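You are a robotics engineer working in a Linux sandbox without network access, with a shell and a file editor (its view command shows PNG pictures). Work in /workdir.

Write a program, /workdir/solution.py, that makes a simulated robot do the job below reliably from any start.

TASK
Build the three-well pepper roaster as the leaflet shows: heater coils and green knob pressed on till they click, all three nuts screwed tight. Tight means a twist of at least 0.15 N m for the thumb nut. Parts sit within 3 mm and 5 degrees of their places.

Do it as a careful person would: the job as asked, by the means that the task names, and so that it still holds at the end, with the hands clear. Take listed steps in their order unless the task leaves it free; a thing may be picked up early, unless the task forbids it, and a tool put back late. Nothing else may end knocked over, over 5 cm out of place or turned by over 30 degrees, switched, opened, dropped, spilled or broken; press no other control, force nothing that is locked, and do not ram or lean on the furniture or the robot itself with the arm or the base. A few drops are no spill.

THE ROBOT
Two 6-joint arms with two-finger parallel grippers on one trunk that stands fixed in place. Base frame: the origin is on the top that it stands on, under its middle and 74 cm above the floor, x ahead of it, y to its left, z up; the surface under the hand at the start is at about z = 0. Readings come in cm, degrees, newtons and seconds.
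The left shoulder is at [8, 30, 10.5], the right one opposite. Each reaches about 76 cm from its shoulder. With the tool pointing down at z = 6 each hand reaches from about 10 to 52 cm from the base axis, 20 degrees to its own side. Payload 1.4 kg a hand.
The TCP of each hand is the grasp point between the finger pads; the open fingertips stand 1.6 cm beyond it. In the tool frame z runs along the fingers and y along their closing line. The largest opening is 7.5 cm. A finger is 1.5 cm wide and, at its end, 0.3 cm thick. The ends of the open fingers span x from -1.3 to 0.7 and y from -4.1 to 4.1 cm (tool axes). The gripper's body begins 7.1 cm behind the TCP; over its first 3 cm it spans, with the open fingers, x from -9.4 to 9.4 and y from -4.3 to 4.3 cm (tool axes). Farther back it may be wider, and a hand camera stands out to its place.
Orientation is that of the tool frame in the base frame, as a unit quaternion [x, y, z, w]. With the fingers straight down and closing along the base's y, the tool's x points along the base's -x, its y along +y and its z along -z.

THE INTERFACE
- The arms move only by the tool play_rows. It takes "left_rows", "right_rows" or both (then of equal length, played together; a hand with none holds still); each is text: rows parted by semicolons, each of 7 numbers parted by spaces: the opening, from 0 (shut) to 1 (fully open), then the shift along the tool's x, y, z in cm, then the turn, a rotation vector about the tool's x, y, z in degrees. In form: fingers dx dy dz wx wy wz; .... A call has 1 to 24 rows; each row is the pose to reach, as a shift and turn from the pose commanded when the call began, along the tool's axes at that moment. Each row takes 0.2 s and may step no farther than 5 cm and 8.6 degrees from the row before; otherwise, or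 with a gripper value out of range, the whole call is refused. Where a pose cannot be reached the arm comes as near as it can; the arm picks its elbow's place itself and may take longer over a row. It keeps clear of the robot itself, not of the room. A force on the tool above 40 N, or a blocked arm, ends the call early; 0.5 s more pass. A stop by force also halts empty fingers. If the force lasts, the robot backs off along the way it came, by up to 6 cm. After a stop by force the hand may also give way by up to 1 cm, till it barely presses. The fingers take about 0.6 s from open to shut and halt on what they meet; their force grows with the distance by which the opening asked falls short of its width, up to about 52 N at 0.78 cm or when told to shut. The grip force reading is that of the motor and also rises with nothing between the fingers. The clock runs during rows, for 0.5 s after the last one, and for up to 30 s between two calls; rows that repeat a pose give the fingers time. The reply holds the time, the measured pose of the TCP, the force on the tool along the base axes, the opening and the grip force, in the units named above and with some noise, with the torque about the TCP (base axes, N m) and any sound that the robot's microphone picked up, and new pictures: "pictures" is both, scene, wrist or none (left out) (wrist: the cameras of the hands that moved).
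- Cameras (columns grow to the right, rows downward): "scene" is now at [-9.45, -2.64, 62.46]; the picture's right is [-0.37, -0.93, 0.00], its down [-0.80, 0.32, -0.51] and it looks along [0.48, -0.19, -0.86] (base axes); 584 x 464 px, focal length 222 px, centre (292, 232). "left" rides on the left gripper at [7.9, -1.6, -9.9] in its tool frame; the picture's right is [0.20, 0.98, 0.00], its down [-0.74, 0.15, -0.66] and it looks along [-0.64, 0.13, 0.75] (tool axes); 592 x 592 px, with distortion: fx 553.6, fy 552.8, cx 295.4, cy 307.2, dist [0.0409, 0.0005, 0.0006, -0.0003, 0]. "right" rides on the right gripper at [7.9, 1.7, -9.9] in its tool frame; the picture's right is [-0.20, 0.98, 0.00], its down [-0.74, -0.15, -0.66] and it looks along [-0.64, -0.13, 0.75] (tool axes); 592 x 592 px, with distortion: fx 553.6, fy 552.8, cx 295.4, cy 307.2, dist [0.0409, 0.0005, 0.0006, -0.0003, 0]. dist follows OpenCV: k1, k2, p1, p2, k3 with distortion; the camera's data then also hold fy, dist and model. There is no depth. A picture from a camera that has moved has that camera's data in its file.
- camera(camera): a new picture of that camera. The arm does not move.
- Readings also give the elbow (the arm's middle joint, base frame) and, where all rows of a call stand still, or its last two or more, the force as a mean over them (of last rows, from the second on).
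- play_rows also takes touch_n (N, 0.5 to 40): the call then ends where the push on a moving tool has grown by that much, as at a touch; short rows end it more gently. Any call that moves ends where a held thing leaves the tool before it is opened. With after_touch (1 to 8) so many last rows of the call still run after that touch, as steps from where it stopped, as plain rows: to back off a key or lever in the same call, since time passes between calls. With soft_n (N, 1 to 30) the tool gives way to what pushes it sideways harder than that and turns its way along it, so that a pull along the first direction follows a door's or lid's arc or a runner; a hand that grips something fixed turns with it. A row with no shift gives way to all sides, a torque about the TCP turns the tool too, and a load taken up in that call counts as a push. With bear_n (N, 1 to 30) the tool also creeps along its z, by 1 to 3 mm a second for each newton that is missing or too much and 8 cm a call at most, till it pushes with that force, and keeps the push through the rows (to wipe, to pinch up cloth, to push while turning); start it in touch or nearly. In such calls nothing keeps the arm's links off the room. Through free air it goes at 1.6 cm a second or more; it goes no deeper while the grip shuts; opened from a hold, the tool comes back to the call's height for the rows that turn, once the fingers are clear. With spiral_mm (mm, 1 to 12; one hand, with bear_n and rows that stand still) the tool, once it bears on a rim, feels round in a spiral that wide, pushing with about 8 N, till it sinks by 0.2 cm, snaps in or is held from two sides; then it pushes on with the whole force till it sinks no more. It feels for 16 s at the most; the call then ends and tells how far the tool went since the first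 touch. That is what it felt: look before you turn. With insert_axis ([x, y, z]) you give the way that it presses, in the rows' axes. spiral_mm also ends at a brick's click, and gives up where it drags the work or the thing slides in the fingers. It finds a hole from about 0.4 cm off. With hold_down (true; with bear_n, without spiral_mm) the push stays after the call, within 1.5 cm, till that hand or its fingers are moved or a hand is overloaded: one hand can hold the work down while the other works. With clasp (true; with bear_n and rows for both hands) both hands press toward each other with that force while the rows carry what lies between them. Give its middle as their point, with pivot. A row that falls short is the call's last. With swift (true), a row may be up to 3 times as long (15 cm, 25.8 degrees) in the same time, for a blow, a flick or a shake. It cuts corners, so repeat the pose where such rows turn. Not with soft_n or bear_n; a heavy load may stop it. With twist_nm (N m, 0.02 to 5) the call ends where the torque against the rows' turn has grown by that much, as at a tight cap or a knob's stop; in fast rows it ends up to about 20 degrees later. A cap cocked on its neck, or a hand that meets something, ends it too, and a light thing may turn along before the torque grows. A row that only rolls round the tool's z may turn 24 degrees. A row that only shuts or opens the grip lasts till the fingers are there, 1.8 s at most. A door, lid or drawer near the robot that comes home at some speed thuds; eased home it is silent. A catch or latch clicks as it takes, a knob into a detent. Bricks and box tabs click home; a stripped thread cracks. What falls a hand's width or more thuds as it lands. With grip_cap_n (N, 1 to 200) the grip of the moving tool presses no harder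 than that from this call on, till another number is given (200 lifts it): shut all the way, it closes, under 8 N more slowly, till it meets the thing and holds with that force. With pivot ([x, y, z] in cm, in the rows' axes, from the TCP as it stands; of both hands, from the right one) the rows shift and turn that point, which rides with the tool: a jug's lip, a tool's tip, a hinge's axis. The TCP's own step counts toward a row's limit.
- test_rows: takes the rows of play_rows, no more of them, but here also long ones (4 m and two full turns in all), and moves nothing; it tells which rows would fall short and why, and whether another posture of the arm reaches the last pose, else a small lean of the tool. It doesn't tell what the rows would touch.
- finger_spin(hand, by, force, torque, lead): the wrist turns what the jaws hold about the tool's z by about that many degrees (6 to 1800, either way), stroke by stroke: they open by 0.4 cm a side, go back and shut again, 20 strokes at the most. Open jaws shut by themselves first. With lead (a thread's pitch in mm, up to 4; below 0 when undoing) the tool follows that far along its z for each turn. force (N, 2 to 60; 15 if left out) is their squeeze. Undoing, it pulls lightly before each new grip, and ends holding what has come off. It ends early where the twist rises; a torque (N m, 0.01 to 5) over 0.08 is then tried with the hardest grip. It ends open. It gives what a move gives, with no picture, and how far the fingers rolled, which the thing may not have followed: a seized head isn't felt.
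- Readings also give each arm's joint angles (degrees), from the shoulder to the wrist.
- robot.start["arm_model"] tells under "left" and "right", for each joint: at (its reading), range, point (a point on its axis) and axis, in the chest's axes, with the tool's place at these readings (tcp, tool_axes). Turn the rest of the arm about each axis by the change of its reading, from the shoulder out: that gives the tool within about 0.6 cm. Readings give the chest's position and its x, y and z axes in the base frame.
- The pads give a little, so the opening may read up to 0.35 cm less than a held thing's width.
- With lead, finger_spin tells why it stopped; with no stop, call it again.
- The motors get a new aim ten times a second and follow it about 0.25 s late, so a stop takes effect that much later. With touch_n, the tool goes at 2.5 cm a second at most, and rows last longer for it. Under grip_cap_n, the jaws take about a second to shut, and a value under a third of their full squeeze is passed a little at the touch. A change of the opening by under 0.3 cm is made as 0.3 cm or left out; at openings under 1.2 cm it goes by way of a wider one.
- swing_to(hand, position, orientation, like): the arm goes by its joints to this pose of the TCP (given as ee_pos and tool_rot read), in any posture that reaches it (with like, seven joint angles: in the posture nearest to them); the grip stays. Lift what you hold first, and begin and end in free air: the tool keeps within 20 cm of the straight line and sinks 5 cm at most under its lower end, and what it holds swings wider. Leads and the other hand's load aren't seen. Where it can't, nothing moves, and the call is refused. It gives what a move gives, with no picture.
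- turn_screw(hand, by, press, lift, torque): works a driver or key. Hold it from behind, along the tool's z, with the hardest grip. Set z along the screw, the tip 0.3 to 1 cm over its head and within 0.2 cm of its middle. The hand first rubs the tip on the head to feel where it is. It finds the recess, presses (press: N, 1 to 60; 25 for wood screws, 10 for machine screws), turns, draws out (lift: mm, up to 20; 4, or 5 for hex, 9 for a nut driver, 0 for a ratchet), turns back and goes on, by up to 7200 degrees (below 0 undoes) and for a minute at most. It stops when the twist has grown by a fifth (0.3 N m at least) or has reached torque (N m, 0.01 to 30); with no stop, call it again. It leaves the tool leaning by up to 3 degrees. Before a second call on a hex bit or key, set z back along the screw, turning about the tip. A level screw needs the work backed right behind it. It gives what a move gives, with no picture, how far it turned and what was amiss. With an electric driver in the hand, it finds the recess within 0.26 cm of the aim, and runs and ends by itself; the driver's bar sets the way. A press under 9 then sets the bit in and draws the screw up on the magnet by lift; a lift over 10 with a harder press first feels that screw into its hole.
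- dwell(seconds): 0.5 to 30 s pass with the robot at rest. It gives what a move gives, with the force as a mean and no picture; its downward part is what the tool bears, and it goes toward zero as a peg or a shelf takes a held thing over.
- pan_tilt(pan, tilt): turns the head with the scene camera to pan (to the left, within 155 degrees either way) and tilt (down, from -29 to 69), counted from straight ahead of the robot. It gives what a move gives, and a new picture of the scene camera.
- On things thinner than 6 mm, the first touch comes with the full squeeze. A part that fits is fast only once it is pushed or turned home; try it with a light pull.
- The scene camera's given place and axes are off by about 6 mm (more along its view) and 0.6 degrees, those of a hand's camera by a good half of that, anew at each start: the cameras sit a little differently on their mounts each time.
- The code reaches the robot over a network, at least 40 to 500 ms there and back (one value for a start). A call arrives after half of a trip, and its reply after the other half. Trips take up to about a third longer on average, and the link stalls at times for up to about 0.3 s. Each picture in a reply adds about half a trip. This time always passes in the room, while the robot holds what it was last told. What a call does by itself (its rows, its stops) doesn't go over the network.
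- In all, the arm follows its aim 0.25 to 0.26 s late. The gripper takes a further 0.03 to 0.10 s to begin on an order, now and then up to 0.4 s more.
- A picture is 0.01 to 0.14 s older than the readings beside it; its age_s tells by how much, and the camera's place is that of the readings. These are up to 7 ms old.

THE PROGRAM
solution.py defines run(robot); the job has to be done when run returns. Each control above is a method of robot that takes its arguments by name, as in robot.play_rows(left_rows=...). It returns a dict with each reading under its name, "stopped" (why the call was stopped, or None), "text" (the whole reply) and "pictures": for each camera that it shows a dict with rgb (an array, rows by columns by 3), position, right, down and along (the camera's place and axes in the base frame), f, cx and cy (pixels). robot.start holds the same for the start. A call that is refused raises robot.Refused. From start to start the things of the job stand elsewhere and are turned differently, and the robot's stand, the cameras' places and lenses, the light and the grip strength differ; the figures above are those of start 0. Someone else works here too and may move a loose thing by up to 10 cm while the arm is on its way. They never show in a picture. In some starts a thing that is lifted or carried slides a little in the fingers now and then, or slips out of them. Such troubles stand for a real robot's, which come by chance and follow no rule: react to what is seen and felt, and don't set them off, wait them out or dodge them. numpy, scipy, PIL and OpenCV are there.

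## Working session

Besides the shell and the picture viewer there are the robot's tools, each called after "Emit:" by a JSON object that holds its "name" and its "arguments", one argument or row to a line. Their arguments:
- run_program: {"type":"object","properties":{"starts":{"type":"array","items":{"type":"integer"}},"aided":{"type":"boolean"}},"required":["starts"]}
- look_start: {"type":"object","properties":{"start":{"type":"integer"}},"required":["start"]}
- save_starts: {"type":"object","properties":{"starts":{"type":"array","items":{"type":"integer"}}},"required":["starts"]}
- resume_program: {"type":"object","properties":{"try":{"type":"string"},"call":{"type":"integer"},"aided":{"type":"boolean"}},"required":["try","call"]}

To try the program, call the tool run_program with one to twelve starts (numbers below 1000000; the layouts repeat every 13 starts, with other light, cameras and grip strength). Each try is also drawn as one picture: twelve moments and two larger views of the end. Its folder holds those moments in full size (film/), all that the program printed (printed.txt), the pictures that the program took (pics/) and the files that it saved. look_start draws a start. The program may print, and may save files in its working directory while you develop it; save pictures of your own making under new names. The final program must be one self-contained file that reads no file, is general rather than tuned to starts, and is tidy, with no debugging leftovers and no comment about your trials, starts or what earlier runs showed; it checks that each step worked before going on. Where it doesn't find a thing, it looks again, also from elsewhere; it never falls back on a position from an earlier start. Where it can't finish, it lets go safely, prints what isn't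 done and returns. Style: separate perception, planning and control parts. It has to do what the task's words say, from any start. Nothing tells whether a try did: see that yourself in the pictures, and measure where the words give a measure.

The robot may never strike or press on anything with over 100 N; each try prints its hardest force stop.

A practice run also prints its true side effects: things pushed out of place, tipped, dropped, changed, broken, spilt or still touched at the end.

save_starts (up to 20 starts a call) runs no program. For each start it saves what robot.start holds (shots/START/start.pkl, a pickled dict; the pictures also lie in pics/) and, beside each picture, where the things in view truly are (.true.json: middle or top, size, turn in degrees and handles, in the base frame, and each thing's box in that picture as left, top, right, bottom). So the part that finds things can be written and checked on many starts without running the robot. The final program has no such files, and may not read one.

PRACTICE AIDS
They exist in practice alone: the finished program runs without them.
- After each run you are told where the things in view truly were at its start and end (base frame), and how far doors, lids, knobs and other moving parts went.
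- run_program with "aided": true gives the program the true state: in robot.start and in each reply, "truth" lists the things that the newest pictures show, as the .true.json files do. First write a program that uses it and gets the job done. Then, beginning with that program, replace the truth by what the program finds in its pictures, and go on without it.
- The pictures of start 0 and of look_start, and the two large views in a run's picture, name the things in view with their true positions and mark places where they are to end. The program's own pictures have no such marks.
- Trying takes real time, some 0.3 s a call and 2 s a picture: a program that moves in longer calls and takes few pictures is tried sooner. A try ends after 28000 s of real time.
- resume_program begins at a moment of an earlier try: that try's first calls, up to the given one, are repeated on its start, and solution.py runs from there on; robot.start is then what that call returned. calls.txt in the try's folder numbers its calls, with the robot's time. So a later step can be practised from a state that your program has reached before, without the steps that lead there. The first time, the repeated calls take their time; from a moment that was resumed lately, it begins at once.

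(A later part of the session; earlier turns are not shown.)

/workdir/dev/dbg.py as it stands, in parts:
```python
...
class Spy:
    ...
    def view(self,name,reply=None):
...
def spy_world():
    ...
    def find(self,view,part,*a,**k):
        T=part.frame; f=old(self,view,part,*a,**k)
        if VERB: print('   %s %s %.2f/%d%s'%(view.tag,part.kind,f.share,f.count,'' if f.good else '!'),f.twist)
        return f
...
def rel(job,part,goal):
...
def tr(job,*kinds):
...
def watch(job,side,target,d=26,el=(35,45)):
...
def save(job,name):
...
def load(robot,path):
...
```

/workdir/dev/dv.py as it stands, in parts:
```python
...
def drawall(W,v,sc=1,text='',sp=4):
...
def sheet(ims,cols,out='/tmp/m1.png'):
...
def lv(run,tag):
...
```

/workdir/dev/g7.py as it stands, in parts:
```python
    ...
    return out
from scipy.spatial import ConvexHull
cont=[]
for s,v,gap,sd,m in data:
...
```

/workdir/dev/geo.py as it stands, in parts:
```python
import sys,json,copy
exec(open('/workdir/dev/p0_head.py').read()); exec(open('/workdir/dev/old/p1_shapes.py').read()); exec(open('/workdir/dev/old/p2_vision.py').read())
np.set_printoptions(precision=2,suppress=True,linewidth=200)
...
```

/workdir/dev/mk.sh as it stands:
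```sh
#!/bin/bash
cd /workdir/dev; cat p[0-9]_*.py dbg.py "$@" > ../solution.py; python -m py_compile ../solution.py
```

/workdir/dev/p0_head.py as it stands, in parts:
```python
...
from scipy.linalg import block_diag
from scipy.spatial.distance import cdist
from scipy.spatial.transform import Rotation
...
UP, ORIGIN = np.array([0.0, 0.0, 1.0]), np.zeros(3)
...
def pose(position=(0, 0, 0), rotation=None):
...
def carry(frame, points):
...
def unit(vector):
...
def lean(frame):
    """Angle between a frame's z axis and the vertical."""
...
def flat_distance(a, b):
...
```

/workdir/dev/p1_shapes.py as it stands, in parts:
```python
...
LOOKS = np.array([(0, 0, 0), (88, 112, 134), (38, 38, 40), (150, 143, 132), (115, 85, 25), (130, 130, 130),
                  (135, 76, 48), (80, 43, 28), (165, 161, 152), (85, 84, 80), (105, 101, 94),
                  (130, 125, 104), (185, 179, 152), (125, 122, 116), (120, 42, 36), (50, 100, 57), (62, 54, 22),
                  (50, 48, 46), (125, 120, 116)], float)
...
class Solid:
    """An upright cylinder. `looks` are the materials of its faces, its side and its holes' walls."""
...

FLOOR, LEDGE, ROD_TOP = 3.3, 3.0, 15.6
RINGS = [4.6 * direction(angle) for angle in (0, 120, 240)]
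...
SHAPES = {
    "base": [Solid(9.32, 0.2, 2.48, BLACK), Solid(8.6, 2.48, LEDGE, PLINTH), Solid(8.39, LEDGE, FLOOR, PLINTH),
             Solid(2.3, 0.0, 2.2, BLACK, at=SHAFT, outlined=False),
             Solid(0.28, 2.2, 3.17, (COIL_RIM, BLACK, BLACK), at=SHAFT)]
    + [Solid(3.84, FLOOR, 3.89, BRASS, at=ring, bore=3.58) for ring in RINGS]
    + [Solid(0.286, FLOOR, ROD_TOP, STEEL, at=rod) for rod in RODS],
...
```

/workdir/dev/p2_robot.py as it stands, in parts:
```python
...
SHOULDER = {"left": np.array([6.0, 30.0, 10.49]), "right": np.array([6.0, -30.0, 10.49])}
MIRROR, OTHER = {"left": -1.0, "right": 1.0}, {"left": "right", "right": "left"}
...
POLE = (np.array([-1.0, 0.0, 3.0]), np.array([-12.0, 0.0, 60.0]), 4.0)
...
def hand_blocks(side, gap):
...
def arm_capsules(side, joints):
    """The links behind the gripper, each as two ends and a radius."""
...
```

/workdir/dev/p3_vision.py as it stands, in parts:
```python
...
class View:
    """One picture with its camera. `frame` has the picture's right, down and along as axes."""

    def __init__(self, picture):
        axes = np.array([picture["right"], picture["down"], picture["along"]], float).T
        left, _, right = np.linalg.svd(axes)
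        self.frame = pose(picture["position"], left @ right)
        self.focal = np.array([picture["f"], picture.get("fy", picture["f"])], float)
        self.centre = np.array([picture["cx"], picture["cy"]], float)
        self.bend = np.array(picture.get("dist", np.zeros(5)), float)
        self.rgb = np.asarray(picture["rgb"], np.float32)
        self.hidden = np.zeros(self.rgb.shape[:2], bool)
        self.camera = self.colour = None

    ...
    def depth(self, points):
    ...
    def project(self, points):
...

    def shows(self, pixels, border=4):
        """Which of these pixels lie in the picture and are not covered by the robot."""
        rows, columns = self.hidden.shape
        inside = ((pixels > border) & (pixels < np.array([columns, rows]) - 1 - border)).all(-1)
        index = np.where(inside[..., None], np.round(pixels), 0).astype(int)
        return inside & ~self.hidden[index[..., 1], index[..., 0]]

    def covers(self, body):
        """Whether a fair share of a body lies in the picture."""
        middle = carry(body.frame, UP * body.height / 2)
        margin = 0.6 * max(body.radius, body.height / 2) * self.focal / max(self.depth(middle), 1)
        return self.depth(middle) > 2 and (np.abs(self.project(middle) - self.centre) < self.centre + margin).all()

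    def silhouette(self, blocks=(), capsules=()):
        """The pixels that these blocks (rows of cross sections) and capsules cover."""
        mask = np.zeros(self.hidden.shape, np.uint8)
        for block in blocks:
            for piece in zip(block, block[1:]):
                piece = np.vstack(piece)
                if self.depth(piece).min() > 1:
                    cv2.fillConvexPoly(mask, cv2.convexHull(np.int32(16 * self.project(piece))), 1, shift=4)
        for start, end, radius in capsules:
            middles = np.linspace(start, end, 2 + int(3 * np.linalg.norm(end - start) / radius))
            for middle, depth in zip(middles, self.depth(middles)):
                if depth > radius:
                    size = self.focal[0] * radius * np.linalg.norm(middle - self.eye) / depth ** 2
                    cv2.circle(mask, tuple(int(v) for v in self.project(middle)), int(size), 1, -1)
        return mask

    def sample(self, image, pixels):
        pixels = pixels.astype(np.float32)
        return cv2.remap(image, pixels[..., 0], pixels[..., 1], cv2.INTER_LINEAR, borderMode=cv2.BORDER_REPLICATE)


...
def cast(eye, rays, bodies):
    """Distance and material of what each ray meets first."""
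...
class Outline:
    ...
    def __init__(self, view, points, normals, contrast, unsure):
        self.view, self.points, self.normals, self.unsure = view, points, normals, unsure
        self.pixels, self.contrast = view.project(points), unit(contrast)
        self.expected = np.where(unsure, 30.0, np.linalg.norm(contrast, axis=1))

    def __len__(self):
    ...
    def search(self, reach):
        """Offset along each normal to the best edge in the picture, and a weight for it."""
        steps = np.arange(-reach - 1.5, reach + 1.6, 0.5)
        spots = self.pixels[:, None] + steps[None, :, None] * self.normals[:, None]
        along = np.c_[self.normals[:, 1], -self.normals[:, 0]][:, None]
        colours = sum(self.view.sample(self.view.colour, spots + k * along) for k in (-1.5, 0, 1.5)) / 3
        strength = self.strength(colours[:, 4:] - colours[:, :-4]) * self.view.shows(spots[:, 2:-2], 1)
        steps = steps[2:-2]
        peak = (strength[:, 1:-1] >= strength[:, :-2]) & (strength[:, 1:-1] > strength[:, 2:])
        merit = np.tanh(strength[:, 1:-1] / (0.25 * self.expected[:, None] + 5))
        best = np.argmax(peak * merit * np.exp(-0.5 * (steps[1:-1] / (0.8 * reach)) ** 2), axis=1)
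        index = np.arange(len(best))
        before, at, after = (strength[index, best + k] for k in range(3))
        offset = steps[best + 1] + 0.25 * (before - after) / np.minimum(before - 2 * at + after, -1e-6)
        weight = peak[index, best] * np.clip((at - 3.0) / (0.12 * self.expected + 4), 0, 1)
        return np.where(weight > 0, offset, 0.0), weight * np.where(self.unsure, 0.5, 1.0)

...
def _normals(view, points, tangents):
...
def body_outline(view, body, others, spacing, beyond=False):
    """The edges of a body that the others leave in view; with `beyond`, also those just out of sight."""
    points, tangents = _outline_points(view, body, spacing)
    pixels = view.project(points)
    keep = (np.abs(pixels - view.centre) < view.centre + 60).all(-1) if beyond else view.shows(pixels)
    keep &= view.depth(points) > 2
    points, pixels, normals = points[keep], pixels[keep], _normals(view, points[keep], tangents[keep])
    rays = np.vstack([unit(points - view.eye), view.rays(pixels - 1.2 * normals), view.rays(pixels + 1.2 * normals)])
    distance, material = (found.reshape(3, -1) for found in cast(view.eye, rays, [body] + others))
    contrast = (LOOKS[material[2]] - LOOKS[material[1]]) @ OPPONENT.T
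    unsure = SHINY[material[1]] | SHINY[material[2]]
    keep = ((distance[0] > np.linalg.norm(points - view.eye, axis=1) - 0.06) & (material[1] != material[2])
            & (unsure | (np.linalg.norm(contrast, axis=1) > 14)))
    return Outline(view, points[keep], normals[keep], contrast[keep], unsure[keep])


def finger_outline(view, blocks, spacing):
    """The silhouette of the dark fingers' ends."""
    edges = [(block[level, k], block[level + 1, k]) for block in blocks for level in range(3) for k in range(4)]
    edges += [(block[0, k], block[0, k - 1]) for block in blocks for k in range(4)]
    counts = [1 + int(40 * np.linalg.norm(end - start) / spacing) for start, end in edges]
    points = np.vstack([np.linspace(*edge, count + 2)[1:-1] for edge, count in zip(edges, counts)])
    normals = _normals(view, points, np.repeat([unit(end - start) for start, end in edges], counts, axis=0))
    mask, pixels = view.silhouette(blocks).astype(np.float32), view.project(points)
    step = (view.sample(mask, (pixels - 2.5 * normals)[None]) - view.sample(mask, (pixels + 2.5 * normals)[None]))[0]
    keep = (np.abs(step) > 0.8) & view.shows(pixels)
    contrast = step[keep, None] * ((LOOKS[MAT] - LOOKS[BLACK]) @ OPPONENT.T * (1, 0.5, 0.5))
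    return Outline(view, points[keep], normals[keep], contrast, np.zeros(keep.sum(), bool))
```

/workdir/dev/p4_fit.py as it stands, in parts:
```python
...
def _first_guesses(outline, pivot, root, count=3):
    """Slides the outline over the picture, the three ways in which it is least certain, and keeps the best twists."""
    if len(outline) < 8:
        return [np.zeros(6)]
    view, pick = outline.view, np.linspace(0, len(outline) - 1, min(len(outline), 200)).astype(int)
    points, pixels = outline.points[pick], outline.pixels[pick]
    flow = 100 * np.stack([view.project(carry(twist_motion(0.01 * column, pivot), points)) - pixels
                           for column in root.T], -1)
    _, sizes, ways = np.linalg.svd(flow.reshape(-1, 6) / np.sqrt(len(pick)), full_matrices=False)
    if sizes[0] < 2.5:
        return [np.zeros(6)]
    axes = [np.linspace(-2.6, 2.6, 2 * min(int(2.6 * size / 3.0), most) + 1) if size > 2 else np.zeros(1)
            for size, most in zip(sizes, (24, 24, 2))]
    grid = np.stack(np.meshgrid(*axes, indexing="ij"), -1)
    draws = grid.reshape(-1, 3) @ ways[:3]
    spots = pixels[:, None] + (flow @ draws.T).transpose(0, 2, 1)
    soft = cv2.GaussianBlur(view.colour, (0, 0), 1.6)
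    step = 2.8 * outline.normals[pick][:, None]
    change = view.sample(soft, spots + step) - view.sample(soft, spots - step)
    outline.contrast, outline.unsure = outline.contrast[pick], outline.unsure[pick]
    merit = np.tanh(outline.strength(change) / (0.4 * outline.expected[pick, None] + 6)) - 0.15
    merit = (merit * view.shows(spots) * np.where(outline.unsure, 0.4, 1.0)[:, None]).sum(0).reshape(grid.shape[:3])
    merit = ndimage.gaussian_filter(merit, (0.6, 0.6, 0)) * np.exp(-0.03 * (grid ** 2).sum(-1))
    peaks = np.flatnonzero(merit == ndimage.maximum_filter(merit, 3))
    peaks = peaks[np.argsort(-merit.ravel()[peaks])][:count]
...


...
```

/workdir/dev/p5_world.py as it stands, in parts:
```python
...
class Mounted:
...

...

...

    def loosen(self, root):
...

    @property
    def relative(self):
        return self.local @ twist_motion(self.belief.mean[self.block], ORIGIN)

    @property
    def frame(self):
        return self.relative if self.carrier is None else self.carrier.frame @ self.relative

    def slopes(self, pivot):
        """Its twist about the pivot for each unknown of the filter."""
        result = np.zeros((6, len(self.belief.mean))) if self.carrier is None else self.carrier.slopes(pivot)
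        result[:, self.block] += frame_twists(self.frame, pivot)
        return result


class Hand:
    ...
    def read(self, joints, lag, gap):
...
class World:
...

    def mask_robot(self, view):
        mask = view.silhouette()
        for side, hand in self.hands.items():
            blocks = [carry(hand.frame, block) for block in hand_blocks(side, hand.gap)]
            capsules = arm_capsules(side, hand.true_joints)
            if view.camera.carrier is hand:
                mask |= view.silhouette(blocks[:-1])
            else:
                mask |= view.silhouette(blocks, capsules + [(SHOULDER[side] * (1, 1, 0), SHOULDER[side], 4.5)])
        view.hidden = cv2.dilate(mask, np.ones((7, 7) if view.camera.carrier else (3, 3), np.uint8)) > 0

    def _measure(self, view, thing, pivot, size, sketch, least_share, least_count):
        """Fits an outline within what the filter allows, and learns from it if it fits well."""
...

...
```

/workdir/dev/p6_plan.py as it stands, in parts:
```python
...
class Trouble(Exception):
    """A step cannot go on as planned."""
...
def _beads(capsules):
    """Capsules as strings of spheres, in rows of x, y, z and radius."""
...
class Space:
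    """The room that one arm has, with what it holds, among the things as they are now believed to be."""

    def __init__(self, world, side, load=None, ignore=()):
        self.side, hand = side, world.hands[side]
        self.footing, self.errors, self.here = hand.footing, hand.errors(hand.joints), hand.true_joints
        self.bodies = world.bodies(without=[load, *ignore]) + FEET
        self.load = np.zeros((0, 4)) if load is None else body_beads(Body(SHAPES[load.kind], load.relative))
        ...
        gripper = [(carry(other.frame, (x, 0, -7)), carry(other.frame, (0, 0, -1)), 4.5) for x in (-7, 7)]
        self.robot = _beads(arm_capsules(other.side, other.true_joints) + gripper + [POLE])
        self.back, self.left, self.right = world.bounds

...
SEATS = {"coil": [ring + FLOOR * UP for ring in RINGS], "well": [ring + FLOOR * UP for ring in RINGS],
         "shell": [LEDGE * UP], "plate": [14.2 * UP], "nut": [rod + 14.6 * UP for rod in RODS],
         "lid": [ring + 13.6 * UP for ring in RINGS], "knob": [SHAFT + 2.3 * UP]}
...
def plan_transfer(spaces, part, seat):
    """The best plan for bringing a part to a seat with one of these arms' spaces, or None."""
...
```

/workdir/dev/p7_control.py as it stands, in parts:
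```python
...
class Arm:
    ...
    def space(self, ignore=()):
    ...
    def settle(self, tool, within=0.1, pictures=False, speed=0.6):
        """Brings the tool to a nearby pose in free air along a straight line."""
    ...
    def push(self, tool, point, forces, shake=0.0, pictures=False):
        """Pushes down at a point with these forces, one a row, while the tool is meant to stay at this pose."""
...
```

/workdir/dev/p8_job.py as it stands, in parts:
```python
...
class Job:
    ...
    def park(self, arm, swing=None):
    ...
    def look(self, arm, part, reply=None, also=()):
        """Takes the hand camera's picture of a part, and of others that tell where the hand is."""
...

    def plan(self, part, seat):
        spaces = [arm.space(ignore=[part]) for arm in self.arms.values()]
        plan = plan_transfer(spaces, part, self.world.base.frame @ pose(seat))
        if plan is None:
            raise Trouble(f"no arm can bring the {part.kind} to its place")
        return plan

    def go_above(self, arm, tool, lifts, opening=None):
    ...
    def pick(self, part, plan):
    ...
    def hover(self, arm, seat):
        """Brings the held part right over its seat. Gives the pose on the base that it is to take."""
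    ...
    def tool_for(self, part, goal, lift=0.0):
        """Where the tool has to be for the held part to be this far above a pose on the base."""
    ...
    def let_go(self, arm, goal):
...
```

Emit:
{"name": "resume_program", "arguments": {
  "try": "011_start1",
  "call": 12,
  "aided": true
}}

```text
start 1: the program ran to its end; ended at 86 s after 18 calls; force stops 0; side effects: none; picture: runs/012_start1/film.png
truly, at the start (base frame, cm): roaster base middle [28.4, -15.0, 7.8], turned -90.0 degrees; clay well middle [42.5, 1.4, 5.6], turned -103.0 degrees; clay well middle [43.6, 11.3, 5.6], turned -101.0 degrees; clay well middle [38.6, 20.8, 5.6], turned -77.0 degrees; roaster shell middle [38.5, -40.3, 5.6], turned -109.0 degrees; roaster top plate middle [18.6, -54.0, 1.4], turned -68.0 degrees; well lid middle [14.7, 1.0, 1.6], turned -125.0 degrees; well lid middle [19.0, 11.0, 1.6], turned -99.0 degrees; well lid middle [10.8, 11.4, 1.6], turned -91.0 degrees; heater coil middle [28.4, 2.2, 3.7], turned -82.0 degrees; heater coil middle [31.4, 12.1, 3.7], turned -91.0 degrees; heater coil middle [29.2, 23.5, 3.7], turned -90.0 degrees; thumb nut middle [12.8, -16.1, 0.7], turned -78.0 degrees; thumb nut middle [13.9, -28.8, 0.7], turned -118.0 degrees; thumb nut middle [22.3, -33.5, 0.7], turned -109.0 degrees; green knob middle [13.5, -8.2, 0.9], turned -83.0 degrees
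truly, at the end (base frame, cm): roaster base middle [28.4, -15.0, 7.8], turned -90.0 degrees; clay well middle [42.5, 1.4, 5.6], turned -103.0 degrees; clay well middle [43.6, 11.3, 5.6], turned -101.0 degrees; roaster shell middle [38.5, -40.3, 5.6], turned -109.0 degrees; roaster top plate middle [18.6, -54.0, 1.4], turned -68.0 degrees; well lid middle [14.7, 1.0, 1.6], turned -125.0 degrees; well lid middle [19.0, 11.0, 1.6], turned -99.0 degrees; well lid middle [10.8, 11.4, 1.6], turned -91.0 degrees; heater coil middle [28.4, 2.2, 3.7], turned -82.0 degrees; heater coil middle [31.4, 12.1, 3.7], turned -91.0 degrees; heater coil middle [35.1, -15.0, 6.9], turned -138.0 degrees; thumb nut middle [12.8, -16.1, 0.7], turned -78.0 degrees; thumb nut middle [13.9, -28.8, 0.7], turned -118.0 degrees; thumb nut middle [22.3, -33.5, 0.7], turned -109.0 degrees; green knob middle [13.5, -8.2, 0.9], turned -83.0 degrees; leaflet middle [59.0, -2.4, 13.3], turned -90.0 degrees
   014_left base 0.69/113 [-0.95  0.11  0.35 -0.47  0.57 -2.16]
   014_left coil 0.74/281 [-0.01  0.05  0.03  0.1  -0.03 -0.  ]
   016_left base 0.55/164 [-0.01 -0.3   0.15 -0.67 -0.23  0.13]
   016_left coil 0.67/300 [ 0.01 -0.01  0.01 -0.17 -0.07  0.  ]
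   017_left base 0.60/197 [ 0.02 -0.06  0.02 -0.02 -0.03 -0.01]
   017_left coil 0.67/303 [ 0.   -0.    0.    0.09  0.06 -0.  ]
   018_left base 0.61/189 [ 0.03 -0.02  0.01 -0.03 -0.02  0.03]
   018_left coil 0.67/298 [ 0.    0.    0.    0.07  0.04 -0.  ]
rel [ 0.19  0.06  1.13  0.   -0.09  0.13]
   TRUE base [28.4, -15.0, 7.8] [0.0, 15.6] yaw -90.0 tilt 0 
   TRUE coil [35.2, -15.0, 8.1] [4.3, 11.8] yaw -137.0 tilt 1 
   020_right base 0.76/559 [-0.65  0.68  0.33  0.01 -3.36  3.3 ]
   020_right coil 0.73/141 [ 0.05  0.04 -0.04  0.07 -0.14  0.02]
rel [ 0.17  0.08  1.13  0.01 -0.1   0.12]
CHECKPOINT hover call 20 t 67.2
rel [ 0.09 -0.02  0.13 -0.26 -0.01  0.06] [ 0.6  0.4 -1.4]
   TRUE coil [35.1, -15.0, 7.1] [3.3, 10.8] yaw -138.0 tilt 0 
8 rel [ 0.03  0.11  0.11 -0.   -0.02 -0.13] [ 4.  -5.5  9.9]
16 rel [-0.17  0.31 -0.03  0.44  0.17 -0.08] [-2.1  2.6 10.7]
24 rel [-0.23  0.39 -0.05  0.71  0.26 -0.19] [-2.9  3.1 17. ]
  [26 t=81] heard: snap
32 rel [-0.49  0.66 -0.83  1.75  0.91 -0.31] [ 1.3 -1.8 26.6]
   TRUE base [28.4, -15.0, 7.8] [0.0, 15.6] yaw -90.0 tilt 0 
   TRUE coil [35.1, -15.0, 6.9] [3.2, 10.6] yaw -138.0 tilt 0 
rel [ 0.08  0.07 -0.   -0.09  0.17  0.23] [-6.   8.1 -8.5]
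   030_left base 0.81/85 [ 0.07  0.02 -0.03  0.02  0.06  0.14]
   030_left coil 0.88/268 [ 0.02 -0.02 -0.03 -0.39 -0.1  -0.03]
rel [ 0.01 -0.01 -0.01 -0.21 -0.04 -0.  ]
CHECKPOINT end call 30 t 86.4
```

```bash
cd /workdir/dev; cat >> dv.py <<'E'
def redraw(run,tag,sc=1):
    d=lv(run,tag); W=d['world']; v=W.view(d['name'],d['picture']); W.mask_robot(v)
    for p in W.parts:
        if p.known and v.covers(p.body): W.find(v,p)
    return drawall(W,v,sc,tag)
E
cat > sv.py <<'E'
from dv import *
run=sys.argv[1]+'*'; ims=[]
for t in sys.argv[2:]:
    if t.startswith('r'):
        im=np.asarray(lv(run,t[1:])['picture']['rgb']); im=(255*(im/255.)**.8).astype(np.uint8); ims.append(im[::-1,::-1] if im.shape[0]==im.shape[1] else im)
    else: ims.append(redraw(run,t))
sheet(ims,min(3,len(ims)) if len(ims)!=4 else 2)
E
python sv.py 012 018 020 030
```

```text
(no output)
```

View /tmp/m1.png

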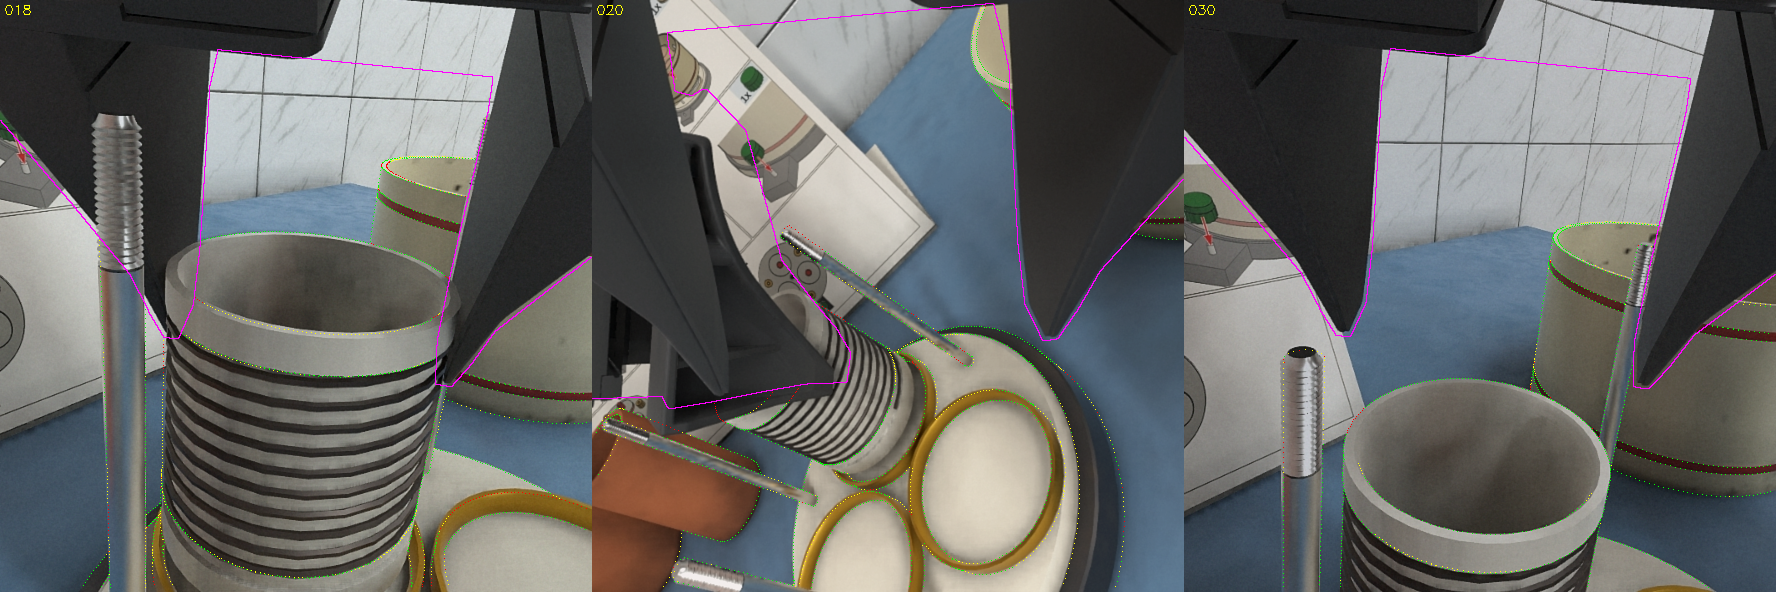

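```bash
cd /workdir/dev; python - <<'E'
s=open('p3_vision.py').read()
s=s.replace('''    """One picture with its camera. `frame` has the picture's right, down and along as axes."""
''','''    """One picture with its camera. `frame` has the picture's right, down and along as axes.

    `cover` holds for each pixel how far the camera sees before the robot is in the way.
    """
''')
s=s.replace("self.hidden = np.zeros(self.rgb.shape[:2], bool)","self.cover = np.full(self.rgb.shape[:2], np.inf, np.float32)")
a=s.index("    def shows("); b=s.index("    def covers(")
s=s[:a]+'''    @property
    def hidden(self):
        return self.cover < np.inf

    def sight(self, pixels, border=4):
        """How far the camera sees at these pixels: not at all outside the picture."""
        rows, columns = self.cover.shape
        inside = ((pixels > border) & (pixels < np.array([columns, rows]) - 1 - border)).all(-1)
        index = np.where(inside[..., None], np.round(pixels), 0).astype(int)
        return np.where(inside, self.cover[index[..., 1], index[..., 0]], 0.0)

'''+s[b:]
s=s.replace("mask = np.zeros(self.hidden.shape, np.uint8)","mask = np.zeros(self.cover.shape, np.uint8)")
s=s.replace('''    def sample(self''','''    def distances(self, blocks):
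        """For each pixel, the distance to the nearest of these blocks."""
        result = np.full(self.cover.shape, np.inf, np.float32)
        for block in blocks:
            for piece in zip(block, block[1:]):
                rows, columns = np.nonzero(self.silhouette([piece]))
                planes = ConvexHull(np.vstack(piece)).equations
                along = self.rays(np.c_[columns, rows]) @ planes[:, :3].T
                ahead = -(planes[:, :3] @ self.eye + planes[:, 3]) / np.minimum(along, -1e-6)
                farthest = np.linalg.norm(np.vstack(piece) - self.eye, axis=1).max()
                enter = np.clip(np.where(along < 0, ahead, 0).max(1, initial=0), 0, farthest)
                result[rows, columns] = np.minimum(result[rows, columns], enter)
        return result

    def sample(self''')
s=s.replace('''        self.pixels, self.contrast = view.project(points), unit(contrast)
''','''        self.pixels, self.contrast = view.project(points), unit(contrast)
        self.away = np.linalg.norm(points - view.eye, axis=1)[:, None]
''')
s=s.replace("* self.view.shows(spots[:, 2:-2], 1)","* (self.view.sight(spots[:, 2:-2], 1) > self.away)")
a=s.index("    keep = (np.abs(pixels - view.centre) < view.centre + 60)"); b=s.index("    contrast = (LOOKS[material[2]]")
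s=s[:a]+'''    away = np.linalg.norm(points - view.eye, axis=1)
    keep = (np.abs(pixels - view.centre) < view.centre + 60).all(-1) if beyond else view.sight(pixels) > away
    keep &= view.depth(points) > 2
    points, pixels, away, normals = points[keep], pixels[keep], away[keep], _normals(view, points[keep], tangents[keep])
    rays = np.vstack([unit(points - view.eye), view.rays(pixels - 1.2 * normals), view.rays(pixels + 1.2 * normals)])
    distance, material = (found.reshape(3, -1) for found in cast(view.eye, rays, [body] + others))
    sight = view.sight(pixels)
    material = np.where((sight > away) & (sight < distance), BLACK, material)
'''+s[b:]
s=s.replace("distance[0] > np.linalg.norm(points - view.eye, axis=1) - 0.06","distance[0] > away - 0.06")
s=s.replace("(np.abs(step) > 0.8) & view.shows(pixels)","(np.abs(step) > 0.8) & (view.sight(pixels) > 0)")
open('p3_vision.py','w').write(s)
s=open('p4_fit.py').read()
s=s.replace("merit = (merit * view.shows(spots) * np.where(outline.unsure, 0.4, 1.0)[:, None]).sum(0).reshape(grid.shape[:3])","merit = merit * (view.sight(spots) > outline.away[pick]) * np.where(outline.unsure, 0.4, 1.0)[:, None]")
s=s.replace("merit = ndimage.gaussian_filter(merit, (0.6, 0.6, 0)) * np.exp","merit = ndimage.gaussian_filter(merit.sum(0).reshape(grid.shape[:3]), (0.6, 0.6, 0)) * np.exp")
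open('p4_fit.py','w').write(s)
s=open('p5_world.py').read()
a=s.index("    def mask_robot"); b=s.index("    def _measure")
s=s[:a]+'''    def mask_robot(self, view):
        mask, cover = view.silhouette(), view.cover
        for side, hand in self.hands.items():
            blocks = [carry(hand.frame, block) for block in hand_blocks(side, hand.gap)]
            capsules = arm_capsules(side, hand.true_joints)
            if view.camera.carrier is hand:
                cover = view.distances(blocks[:-1])
            else:
                mask |= view.silhouette(blocks, capsules + [(SHOULDER[side] * (1, 1, 0), SHOULDER[side], 4.5)])
        view.cover = ndimage.minimum_filter(np.where(mask, 0, cover), 7 if view.camera.carrier else 3)

'''+s[b:]
open('p5_world.py','w').write(s)
s=open('p0_head.py').read()
s=s.replace('from scipy.spatial.distance','from scipy.spatial import ConvexHull\nfrom scipy.spatial.distance')
open('p0_head.py','w').write(s)
s=open('p1_shapes.py').read()
s=s.replace('''    "base": [Solid(9.32, 0.2, 2.48, BLACK), Solid(8.6, 2.48, LEDGE, PLINTH), Solid(8.39, LEDGE, FLOOR, PLINTH),
''','''    "base": [Solid(9.32, 1.0, 2.48, BLACK), Solid(9.32, 0.0, 1.0, BLACK, outlined=False),
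             Solid(8.6, 2.48, LEDGE, PLINTH), Solid(8.39, LEDGE, FLOOR, PLINTH),
''').replace("3.3, 3.0, 15.6","3.22, 3.0, 15.6").replace("FLOOR, 3.89, BRASS","FLOOR, 3.85, BRASS")
open('p1_shapes.py','w').write(s)

s=open('p8_job.py').read()
s=s.replace('''    def plan(self, part, seat):
        spaces = [arm.space(ignore=[part]) for arm in self.arms.values()]
        plan = plan_transfer(spaces, part, self.world.base.frame @ pose(seat))
        if plan is None:
            raise Trouble(f"no arm can bring the {part.kind} to its place")
        return plan
''','''    def next_transfer(self, kind):
        """Pairs the loose parts of a kind with the free seats, and gives the hardest pair with its plan."""
        base = self.world.base
        loose = [part for part in self.world.parts if part.kind == kind and part.known and part.carrier is None]
        taken = [part.local[:3, 3] for part in self.world.parts if part.kind == kind and part.carrier is base]
        free = [seat for seat in SEATS[kind] if all(flat_distance(seat, place) > 2 for place in taken)]
        plans = [[plan_transfer([Space(self.world, side, None, [part], alone=True) for side in self.arms], part,
                                base.frame @ pose(seat)) for seat in free] for part in loose]
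        merits = np.array([[-9.0 if plan is None else plan.merit for plan in row] for row in plans])
        rows = np.arange(len(loose))
        pairing = max(permutations(range(len(free)), len(loose)), key=lambda order: -np.exp(-2 * merits[rows, order]).sum())
        row = np.argmin(merits[rows, pairing])
        if plans[row][pairing[row]] is None:
            raise Trouble(f"no arm can bring the {kind} to its place")
        return loose[row], free[pairing[row]], plans[row][pairing[row]]
''')
open('p8_job.py','w').write(s)
s=open('p6_plan.py').read()
s=s.replace('''    """The room that one arm has, with what it holds, among the things as they are now believed to be."""

    def __init__(self, world, side, load=None, ignore=()):''','''    """The room that one arm has, with what it holds, among the things as they are now believed to be.

    With `alone`, the other arm is taken to have made way.
    """

    def __init__(self, world, side, load=None, ignore=(), alone=False):''')
s=s.replace("self.robot = _beads(arm_capsules(other.side, other.true_joints) + gripper + [POLE])","self.robot = _beads([POLE] + ([] if alone else arm_capsules(other.side, other.true_joints) + gripper))")
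open('p6_plan.py','w').write(s)
E
python sv.py 012 018 020 030 && cat > x2.py <<'E'
def coil(job,part,seat,plan):
    W=job.world; arm=job.arms[plan.side]; print(part.kind,plan.side,'pitch %.0f'%np.degrees(np.arcsin(plan.grasp[0,2])),plan.pick.yaw,plan.seat.yaw)
    job.park(job.arms[OTHER[plan.side]])
    job.pick(part,plan); print('gap',arm.hand.gap)
    goal=job.hover(arm,seat); print('rel',rel(job,part,goal)); tr(job,part.kind)
    arm.settle(job.tool_for(part,goal,0),9,speed=0.3); print('rel',rel(job,part,goal),arm.force)
    if part.kind=='coil':
        for F in (16,24,32,38):
            r=arm.push(job.tool_for(part,goal),part.place,np.r_[np.linspace(F-8,F,4),F,F]); print(F,'rel',rel(job,part,goal),arm.force,r.get('heard'))
            if 'snap' in r['text']: break
        r=arm.push(job.tool_for(part,goal),part.place,np.linspace(F,0,6)); print('rel',rel(job,part,goal),arm.force)
    r=job.let_go(arm,goal); job.look(arm,part,r,[W.base]);  print('rel',rel(job,part,goal)); tr(job,part.kind,'base')
def run(robot):
    job=load(robot,'012_start1/ck_end.pkl'); W=job.world; rig=job.rig
    for k in ('coil','coil','well','well','well'):
        coil(job,*job.next_transfer(k)); save(job,k+str(job.rig.robot.n))
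E
./mk.sh x2.py
```

```text
(no output)
```

Emit:
{"name": "resume_program", "arguments": {
  "try": "012_start1",
  "call": 30,
  "aided": true
}}

```text
start 1: the program ran to its end; ended at 460 s after 99 calls; force stops 0; side effects: none; picture: runs/013_start1/film.png
truly, at the start (base frame, cm): roaster base middle [28.4, -15.0, 7.8], turned -90.0 degrees; clay well middle [42.5, 1.4, 5.6], turned -103.0 degrees; clay well middle [43.6, 11.3, 5.6], turned -101.0 degrees; clay well middle [38.6, 20.8, 5.6], turned -77.0 degrees; roaster shell middle [38.5, -40.3, 5.6], turned -109.0 degrees; roaster top plate middle [18.6, -54.0, 1.4], turned -68.0 degrees; well lid middle [14.7, 1.0, 1.6], turned -125.0 degrees; well lid middle [19.0, 11.0, 1.6], turned -99.0 degrees; well lid middle [10.8, 11.4, 1.6], turned -91.0 degrees; heater coil middle [28.4, 2.2, 3.7], turned -82.0 degrees; heater coil middle [31.4, 12.1, 3.7], turned -91.0 degrees; heater coil middle [29.2, 23.5, 3.7], turned -90.0 degrees; thumb nut middle [12.8, -16.1, 0.7], turned -78.0 degrees; thumb nut middle [13.9, -28.8, 0.7], turned -118.0 degrees; thumb nut middle [22.3, -33.5, 0.7], turned -109.0 degrees; green knob middle [13.5, -8.2, 0.9], turned -83.0 degrees
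truly, at the end (base frame, cm): roaster base middle [28.4, -15.0, 7.8], turned -90.0 degrees; clay well middle [35.1, -15.0, 8.8], turned -126.0 degrees; clay well middle [28.3, -19.0, 8.8], turned -110.0 degrees; clay well middle [28.3, -11.0, 8.8], turned -120.0 degrees; roaster shell middle [38.5, -40.3, 5.6], turned -109.0 degrees; roaster top plate middle [18.6, -54.0, 1.4], turned -68.0 degrees; well lid middle [14.7, 1.0, 1.6], turned -125.0 degrees; well lid middle [19.0, 11.0, 1.6], turned -99.0 degrees; well lid middle [10.8, 11.4, 1.6], turned -91.0 degrees; heater coil middle [28.2, -19.0, 6.9], turned -89.0 degrees; heater coil middle [28.2, -11.0, 6.9], turned -151.0 degrees; heater coil middle [35.1, -15.0, 6.9], turned -138.0 degrees; thumb nut middle [12.8, -16.1, 0.7], turned -78.0 degrees; thumb nut middle [13.9, -28.8, 0.7], turned -118.0 degrees; thumb nut middle [22.3, -33.5, 0.7], turned -109.0 degrees; green knob middle [13.5, -8.2, 0.9], turned -83.0 degrees
03_left base 0.86/42 [ 0.06 -0.12  0.05 -0.16 -0.06 -0.01]
   103_left well 0.54/141! [-0.01  0.02  0.01  0.17  0.14  0.  ]
   104_left base 0.86/38 [ 0.01 -0.06  0.02 -0.06 -0.01 -0.01]
   104_left well 0.60/158 [-0.01  0.01  0.01  0.12  0.07 -0.  ]
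   105_left base 0.85/38 [ 0.01 -0.01  0.01 -0.01  0.01  0.01]
   105_left well 0.56/148 [-0.    0.01  0.    0.07  0.02 -0.  ]
rel [ 0.09  0.12  7.69  0.29  0.13 -0.02]
   TRUE well [28.3, -19.0, 8.8] [3.2, 14.4] yaw -110.0 tilt 0 
   TRUE well [28.3, -11.0, 16.5] [10.8, 22.1] yaw -120.0 tilt 1 
rel [ 0.03 -0.05  0.14 -0.42 -0.03  0.18] [-0.4  1.7 -2.8]
   109_left base 0.67/101 [ 0.13 -0.04  0.02 -0.08 -0.04  0.14]
   109_left well 0.62/124 [ 0.07  0.02  0.04  0.24  0.38 -0.01]
rel [ 0.03  0.02  0.02  0.15  0.32 -0.  ]
   TRUE base [28.4, -15.0, 7.8] [0.0, 15.6] yaw -90.0 tilt 0 
   TRUE well [28.3, -19.0, 8.8] [3.2, 14.4] yaw -110.0 tilt 0 
   TRUE well [28.3, -11.0, 8.8] [3.2, 14.4] yaw -120.0 tilt 0 
CHECKPOINT well109 call 109 t 384.4
well right pitch 21 216 384
   112_right well 0.82/119 [ 0.04 -0.15 -0.1  -0.07  0.09 -0.04]
   114_right well 0.86/228 [ 0.01 -0.05 -0.04  0.03 -0.06 -0.02]
   115_right well 0.87/221 [ 0.01  0.01 -0.01  0.1  -0.1   0.01]
   121_right well 0.71/222 [ 0.04  0.03  0.03  0.02 -0.01  0.  ]
gap 5.88
   122_right well 0.69/206 [ 0.01  0.   -0.    0.01  0.    0.  ]
   123_right base 0.77/20 [-0.06 -0.1  -0.03 -0.11  0.1  -0.09]
   123_right well 0.70/217 [ 0.   -0.   -0.    0.01  0.02  0.  ]
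   124_right base 0.81/27 [ 0.01  0.   -0.02 -0.    0.02 -0.01]
   124_right well 0.73/226 [-0.   -0.   -0.   -0.01  0.02  0.  ]
   125_right base 0.76/22 [-0.02  0.03 -0.01 -0.02  0.01  0.06]
   125_right well 0.70/217 [ 0.   -0.   -0.    0.01  0.    0.  ]
rel [-0.09  0.06  8.11  0.   -0.28  0.31]
   TRUE well [35.0, -15.0, 16.9] [11.3, 22.6] yaw -125.0 tilt 0 
   TRUE well [28.3, -19.0, 8.8] [3.2, 14.4] yaw -110.0 tilt 0 
   TRUE well [28.3, -11.0, 8.8] [3.2, 14.4] yaw -120.0 tilt 0 
rel [-0.08 -0.    0.16 -0.04 -0.19  0.16] [ 0.1 -0.7 -2. ]
   129_right base 0.69/35 [-0.08 -0.05 -0.04 -0.1   0.16  0.01]
   129_right well 0.74/170 [-0.04 -0.05 -0.03  0.05 -0.03 -0.  ]
rel [-0.02 -0.03 -0.01  0.09 -0.07 -0.  ]
   TRUE base [28.4, -15.0, 7.8] [0.0, 15.6] yaw -90.0 tilt 0 
   TRUE well [35.1, -15.0, 8.8] [3.2, 14.4] yaw -126.0 tilt 0 
   TRUE well [28.3, -19.0, 8.8] [3.2, 14.4] yaw -110.0 tilt 0 
   TRUE well [28.3, -11.0, 8.8] [3.2, 14.4] yaw -120.0 tilt 0 
CHECKPOINT well129 call 129 t 459.7
```

```bash
cd /workdir/runs/013_start1; grep -v "^   [0-9]" printed.txt | grep -v TRUE | head -40; grep '!' printed.txt | head -20; cd /workdir/dev; python sv.py 013 103 123 129
```

```text
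coil right pitch 14 222 360
gap 6.89
rel [ 0.01  0.    1.15  0.04 -0.14  0.21]
rel [ 0.02  0.01  0.12 -0.1  -0.14  0.28] [-0.4 -0.5 -0.7]
16 rel [ 0.08  0.    0.04 -0.05 -0.03  0.18] [-0.2  1.  14.1] None
24 rel [-0.    0.1  -0.02 -0.07  0.08  0.26] [-0.6 -0.8 19.7] None
  [48 t=159] heard: snap
32 rel [-0.3  -0.18 -0.57 -0.75  1.04  0.24] [-0.2 -0.4 25.5] snap
rel [ 0.05 -0.15 -0.01 -0.07  0.25 -0.2 ] [-0.4 -1.5 -1. ]
rel [ 0.01 -0.03  0.03  0.1  -0.04 -0.  ]
CHECKPOINT coil51 call 51 t 164.2
coil left pitch 28 126 306
gap 6.84
rel [ 0.14 -0.08  1.64 -0.49 -0.15  0.03]
rel [ 0.1   0.01  0.79 -0.62 -0.39  0.24] [-1.7  4.7 -3.3]
  [69 t=236] heard: snap
16 rel [-0.18  0.05  0.01  0.05  0.05 -0.31] [ 0.8 -2.  16.9] snap
rel [ 0.09 -0.11  0.02 -0.43 -0.07  0.25] [-0.8  0.5 -0.6]
rel [ 0.02 -0.01  0.04 -0.01 -0.07 -0.  ]
CHECKPOINT coil72 call 72 t 240.5
well right pitch 35 216 408
gap 5.9
rel [ 0.14 -0.    8.   -0.1  -0.19 -0.06]
rel [ 0.15 -0.04  0.12 -0.05 -0.32 -0.09] [ 0.4 -0.1 -1.9]
rel [ 0.03 -0.01  0.02 -0.17  0.3   0.  ]
CHECKPOINT well91 call 91 t 316.5
well left pitch 35 138 300
gap 5.9
rel [ 0.09  0.12  7.69  0.29  0.13 -0.02]
rel [ 0.03 -0.05  0.14 -0.42 -0.03  0.18] [-0.4  1.7 -2.8]
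rel [ 0.03  0.02  0.02  0.15  0.32 -0.  ]
CHECKPOINT well109 call 109 t 384.4
well right pitch 21 216 384
gap 5.88
rel [-0.09  0.06  8.11  0.   -0.28  0.31]
rel [-0.08 -0.    0.16 -0.04 -0.19  0.16] [ 0.1 -0.7 -2. ]
rel [-0.02 -0.03 -0.01  0.09 -0.07 -0.  ]
CHECKPOINT well129 call 129 t 459.7
   084_right base 0.38/9! [-0.12  0.65  0.01  0.01 -0.02  0.22]
   103_left well 0.54/141! [-0.01  0.02  0.01  0.17  0.14  0.  ]
```

View /tmp/m1.png

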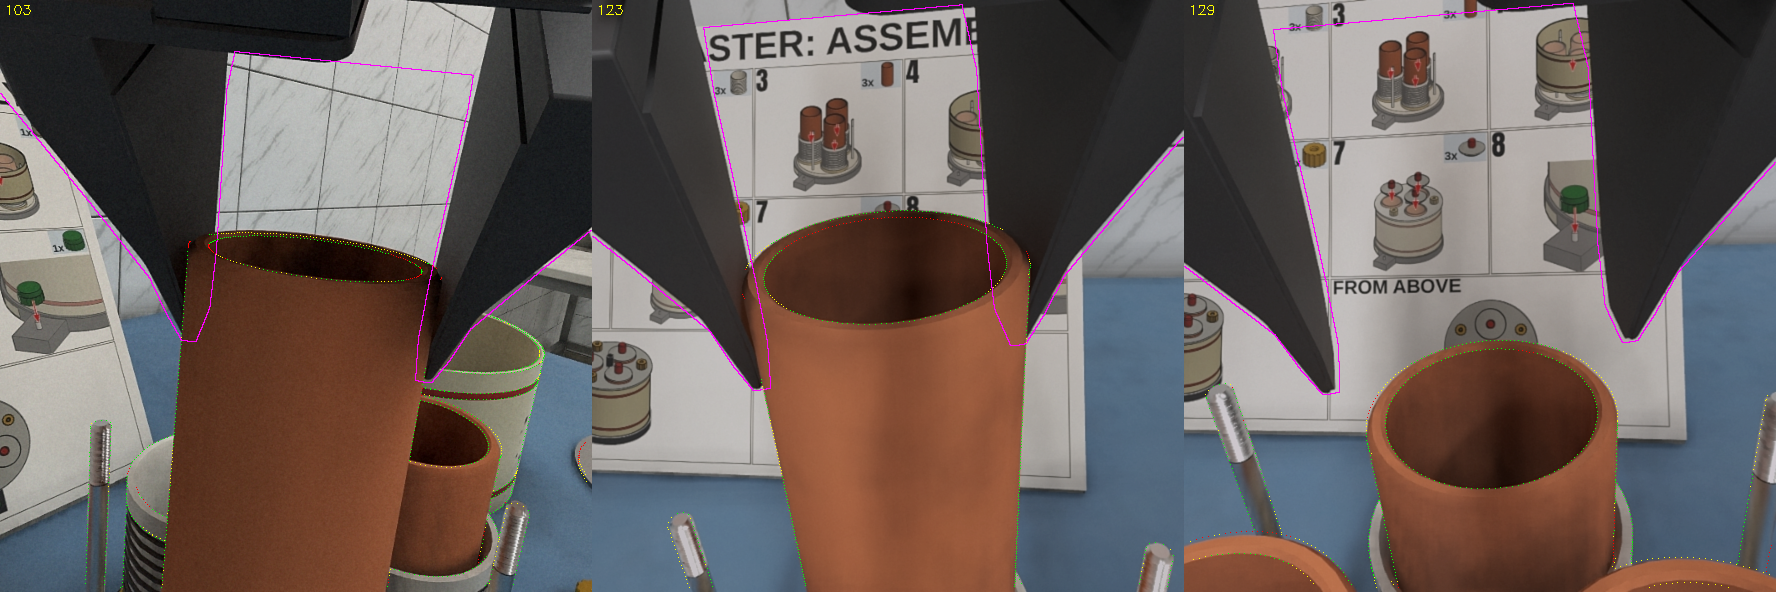

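```bash
cd /workdir/dev; cat > x2.py <<'E'
VERB=False
def obs(job,side):
    W=job.world; v=job.rig.view(side); o=''
    for p in W.parts:
        if p.known and p.carrier is not None and v.covers(p.body) or p is W.base:
            f=W.find(v,p,(0,3)); o+=' %s %.2f/%d%s'%(p.kind,f.share,f.count,'' if f.good else '!')
    print(v.tag,o); return v
def put(job,part,seat,plan):
    W=job.world; arm=job.arms[plan.side]; print(part.kind,plan.side,'pitch %.0f'%np.degrees(np.arcsin(plan.grasp[0,2])),plan.pick.yaw,plan.seat.yaw)
    job.park(job.arms[OTHER[plan.side]])
    job.pick(part,plan); print('gap',arm.hand.gap); tr(job,part.kind); print('lean',lean(part.frame)); save(job,part.kind+'picked')
    goal=job.hover(arm,seat); print('rel',rel(job,part,goal)); tr(job,part.kind)
    watch(job,OTHER[arm.side],carry(W.base.frame,14*UP),32,(25,40)); obs(job,OTHER[arm.side]); print('rel',rel(job,part,goal))
    job.goal=goal; save(job,part.kind+'hover')
    for l in ((9,4,1.5) if part.kind=='shell' else (1.7,0.8)):
        arm.settle(job.tool_for(part,goal,l),0.07,speed=0.4); print('rel',rel(job,part,goal),arm.force); obs(job,OTHER[arm.side]); print('rel',rel(job,part,goal)); tr(job,part.kind)
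    arm.settle(job.tool_for(part,goal,0),9,speed=0.3); print('rel',rel(job,part,goal),arm.force); obs(job,OTHER[arm.side]); tr(job,part.kind)
    r=job.let_go(arm,goal); job.look(arm,part,r,[W.base]); obs(job,OTHER[arm.side]); print('rel',rel(job,part,goal)); tr(job,part.kind,'base')
def run(robot):
    job=load(robot,'013_start1/ck_well129.pkl'); W=job.world; rig=job.rig
    for k in ('shell','plate'):
        put(job,*job.next_transfer(k)); save(job,k)
E
./mk.sh x2.py
```

```text
(no output)
```

Emit:
{"name": "resume_program", "arguments": {
  "try": "013_start1",
  "call": 129,
  "aided": true
}}

```text
start 1: the program crashed; ended at 617 s after 45 calls; force stops 0; side effects: pr plate is still touched; picture: runs/014_start1/film.png
truly, at the start (base frame, cm): roaster base middle [28.4, -15.0, 7.8], turned -90.0 degrees; clay well middle [42.5, 1.4, 5.6], turned -103.0 degrees; clay well middle [43.6, 11.3, 5.6], turned -101.0 degrees; clay well middle [38.6, 20.8, 5.6], turned -77.0 degrees; roaster shell middle [38.5, -40.3, 5.6], turned -109.0 degrees; roaster top plate middle [18.6, -54.0, 1.4], turned -68.0 degrees; well lid middle [14.7, 1.0, 1.6], turned -125.0 degrees; well lid middle [19.0, 11.0, 1.6], turned -99.0 degrees; well lid middle [10.8, 11.4, 1.6], turned -91.0 degrees; heater coil middle [28.4, 2.2, 3.7], turned -82.0 degrees; heater coil middle [31.4, 12.1, 3.7], turned -91.0 degrees; heater coil middle [29.2, 23.5, 3.7], turned -90.0 degrees; thumb nut middle [12.8, -16.1, 0.7], turned -78.0 degrees; thumb nut middle [13.9, -28.8, 0.7], turned -118.0 degrees; thumb nut middle [22.3, -33.5, 0.7], turned -109.0 degrees; green knob middle [13.5, -8.2, 0.9], turned -83.0 degrees
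truly, at the end (base frame, cm): roaster base middle [28.4, -15.0, 7.8], turned -90.0 degrees; clay well middle [35.1, -15.0, 8.8], turned -126.0 degrees; clay well middle [28.3, -19.0, 8.8], turned -110.0 degrees; clay well middle [28.3, -11.0, 8.8], turned -120.0 degrees; roaster shell middle [30.5, -15.0, 8.0], turned -68.0 degrees; roaster top plate middle [18.6, -53.8, 3.0], turned -68.0 degrees; well lid middle [14.7, 1.0, 1.6], turned -125.0 degrees; well lid middle [19.0, 11.0, 1.6], turned -99.0 degrees; well lid middle [10.8, 11.4, 1.6], turned -91.0 degrees; heater coil middle [28.2, -19.0, 6.9], turned -89.0 degrees; heater coil middle [28.2, -11.0, 6.9], turned -151.0 degrees; heater coil middle [35.1, -15.0, 6.9], turned -138.0 degrees; thumb nut middle [12.8, -16.1, 0.7], turned -78.0 degrees; thumb nut middle [13.9, -28.8, 0.7], turned -118.0 degrees; thumb nut middle [22.3, -33.5, 0.7], turned -109.0 degrees; green knob middle [13.5, -8.2, 0.9], turned -83.0 degrees
96092
CHECKPOINT shellpicked call 138 t 492.5
rel [-0.15 -0.25 12.77 -0.82  0.5   0.1 ]
   TRUE shell [30.3, -15.2, 21.4] [15.7, 27.2] yaw -68.0 tilt 1 
144_left  base 0.67/185 shell 0.89/521 well 0.63/24 well 0.43/0! well 0.15/0! coil 0.64/30 coil 0.72/35 coil 0.82/186
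rel [-0.13 -0.34 12.87 -0.78  0.33 -0.05]
CHECKPOINT shellhover call 144 t 516.6
rel [-0.11 -0.29  8.8  -0.72  0.39  0.12] [ 1.8  1.1 -2. ]
149_left  base 0.65/202 shell 0.84/689 well 0.00/0! well 0.00/0! well 0.00/0! coil 0.97/15 coil 0.86/13 coil 0.77/135
rel [-0.1  -0.28  8.82 -0.66  0.32  0.12]
   TRUE shell [30.4, -15.1, 17.4] [11.7, 23.1] yaw -68.0 tilt 1 
rel [-0.14 -0.2   3.73 -0.42  0.45  0.02] [ 0.1  1.  -4.8]
154_left  base 0.66/117 shell 0.86/665 well 0.00/0! well 0.76/68 well 0.61/55 coil 0.00/0! coil 0.00/0! coil 0.87/42
rel [-0.23 -0.24  3.7  -0.49  0.55  0.09]
   TRUE shell [30.3, -15.1, 12.3] [6.6, 18.0] yaw -68.0 tilt 1 
rel [-0.1  -0.11  1.38 -0.36  0.13  0.3 ] [ 1.   0.7 -4.6]
158_left  base 0.72/94 shell 0.82/577 well 0.91/50 well 0.73/70 well 0.59/58 coil 0.00/0! coil 0.34/0! coil 0.00/0!
rel [-0.15 -0.14  1.35 -0.41  0.18  0.32]
   TRUE shell [30.3, -15.0, 9.9] [4.3, 15.6] yaw -68.0 tilt 0 
rel [-0.08 -0.09 -0.16 -0.34  0.2   0.09] [ 0.5 -0.1 -4.7]
160_left  base 0.67/47 shell 0.88/568 well 0.87/63 well 0.73/71 well 0.59/48 coil 0.76/25 coil 0.84/28 coil 0.00/0!
   TRUE shell [30.4, -15.0, 8.4] [2.8, 14.1] yaw -68.0 tilt 0 
163_left  base 0.70/49 shell 0.86/518 well 0.89/67 well 0.78/72 well 0.73/75 coil 0.73/24 coil 0.87/29 coil 0.82/3!
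rel [-0.02 -0.12 -0.52 -0.04  0.05 -0.  ]
   TRUE base [28.4, -15.0, 7.8] [0.0, 15.6] yaw -90.0 tilt 0 
   TRUE shell [30.5, -15.0, 8.0] [2.4, 13.6] yaw -68.0 tilt 0 
CHECKPOINT shell call 163 t 573.6
plate right pitch 14 162 402
Traceback (most recent call last):
  File "solution.py", line 1621, in run
    put(job,*job.next_transfer(k)); save(job,k)
    ~~~^^^^^^^^^^^^^^^^^^^^^^^^^^^
  File "solution.py", line 1610, in put
    job.pick(part,plan); print('gap',arm.hand.gap); tr(job,part.kind); print('lean',lean(part.frame)); save(job,part.kind+'picked')
    ~~~~~~~~^^^^^^^^^^^
  File "solution.py", line 1496, in pick
    raise Trouble(f"the {part.kind} is not in the hand")
<run_path>.Trouble: the plate is not in the hand
```

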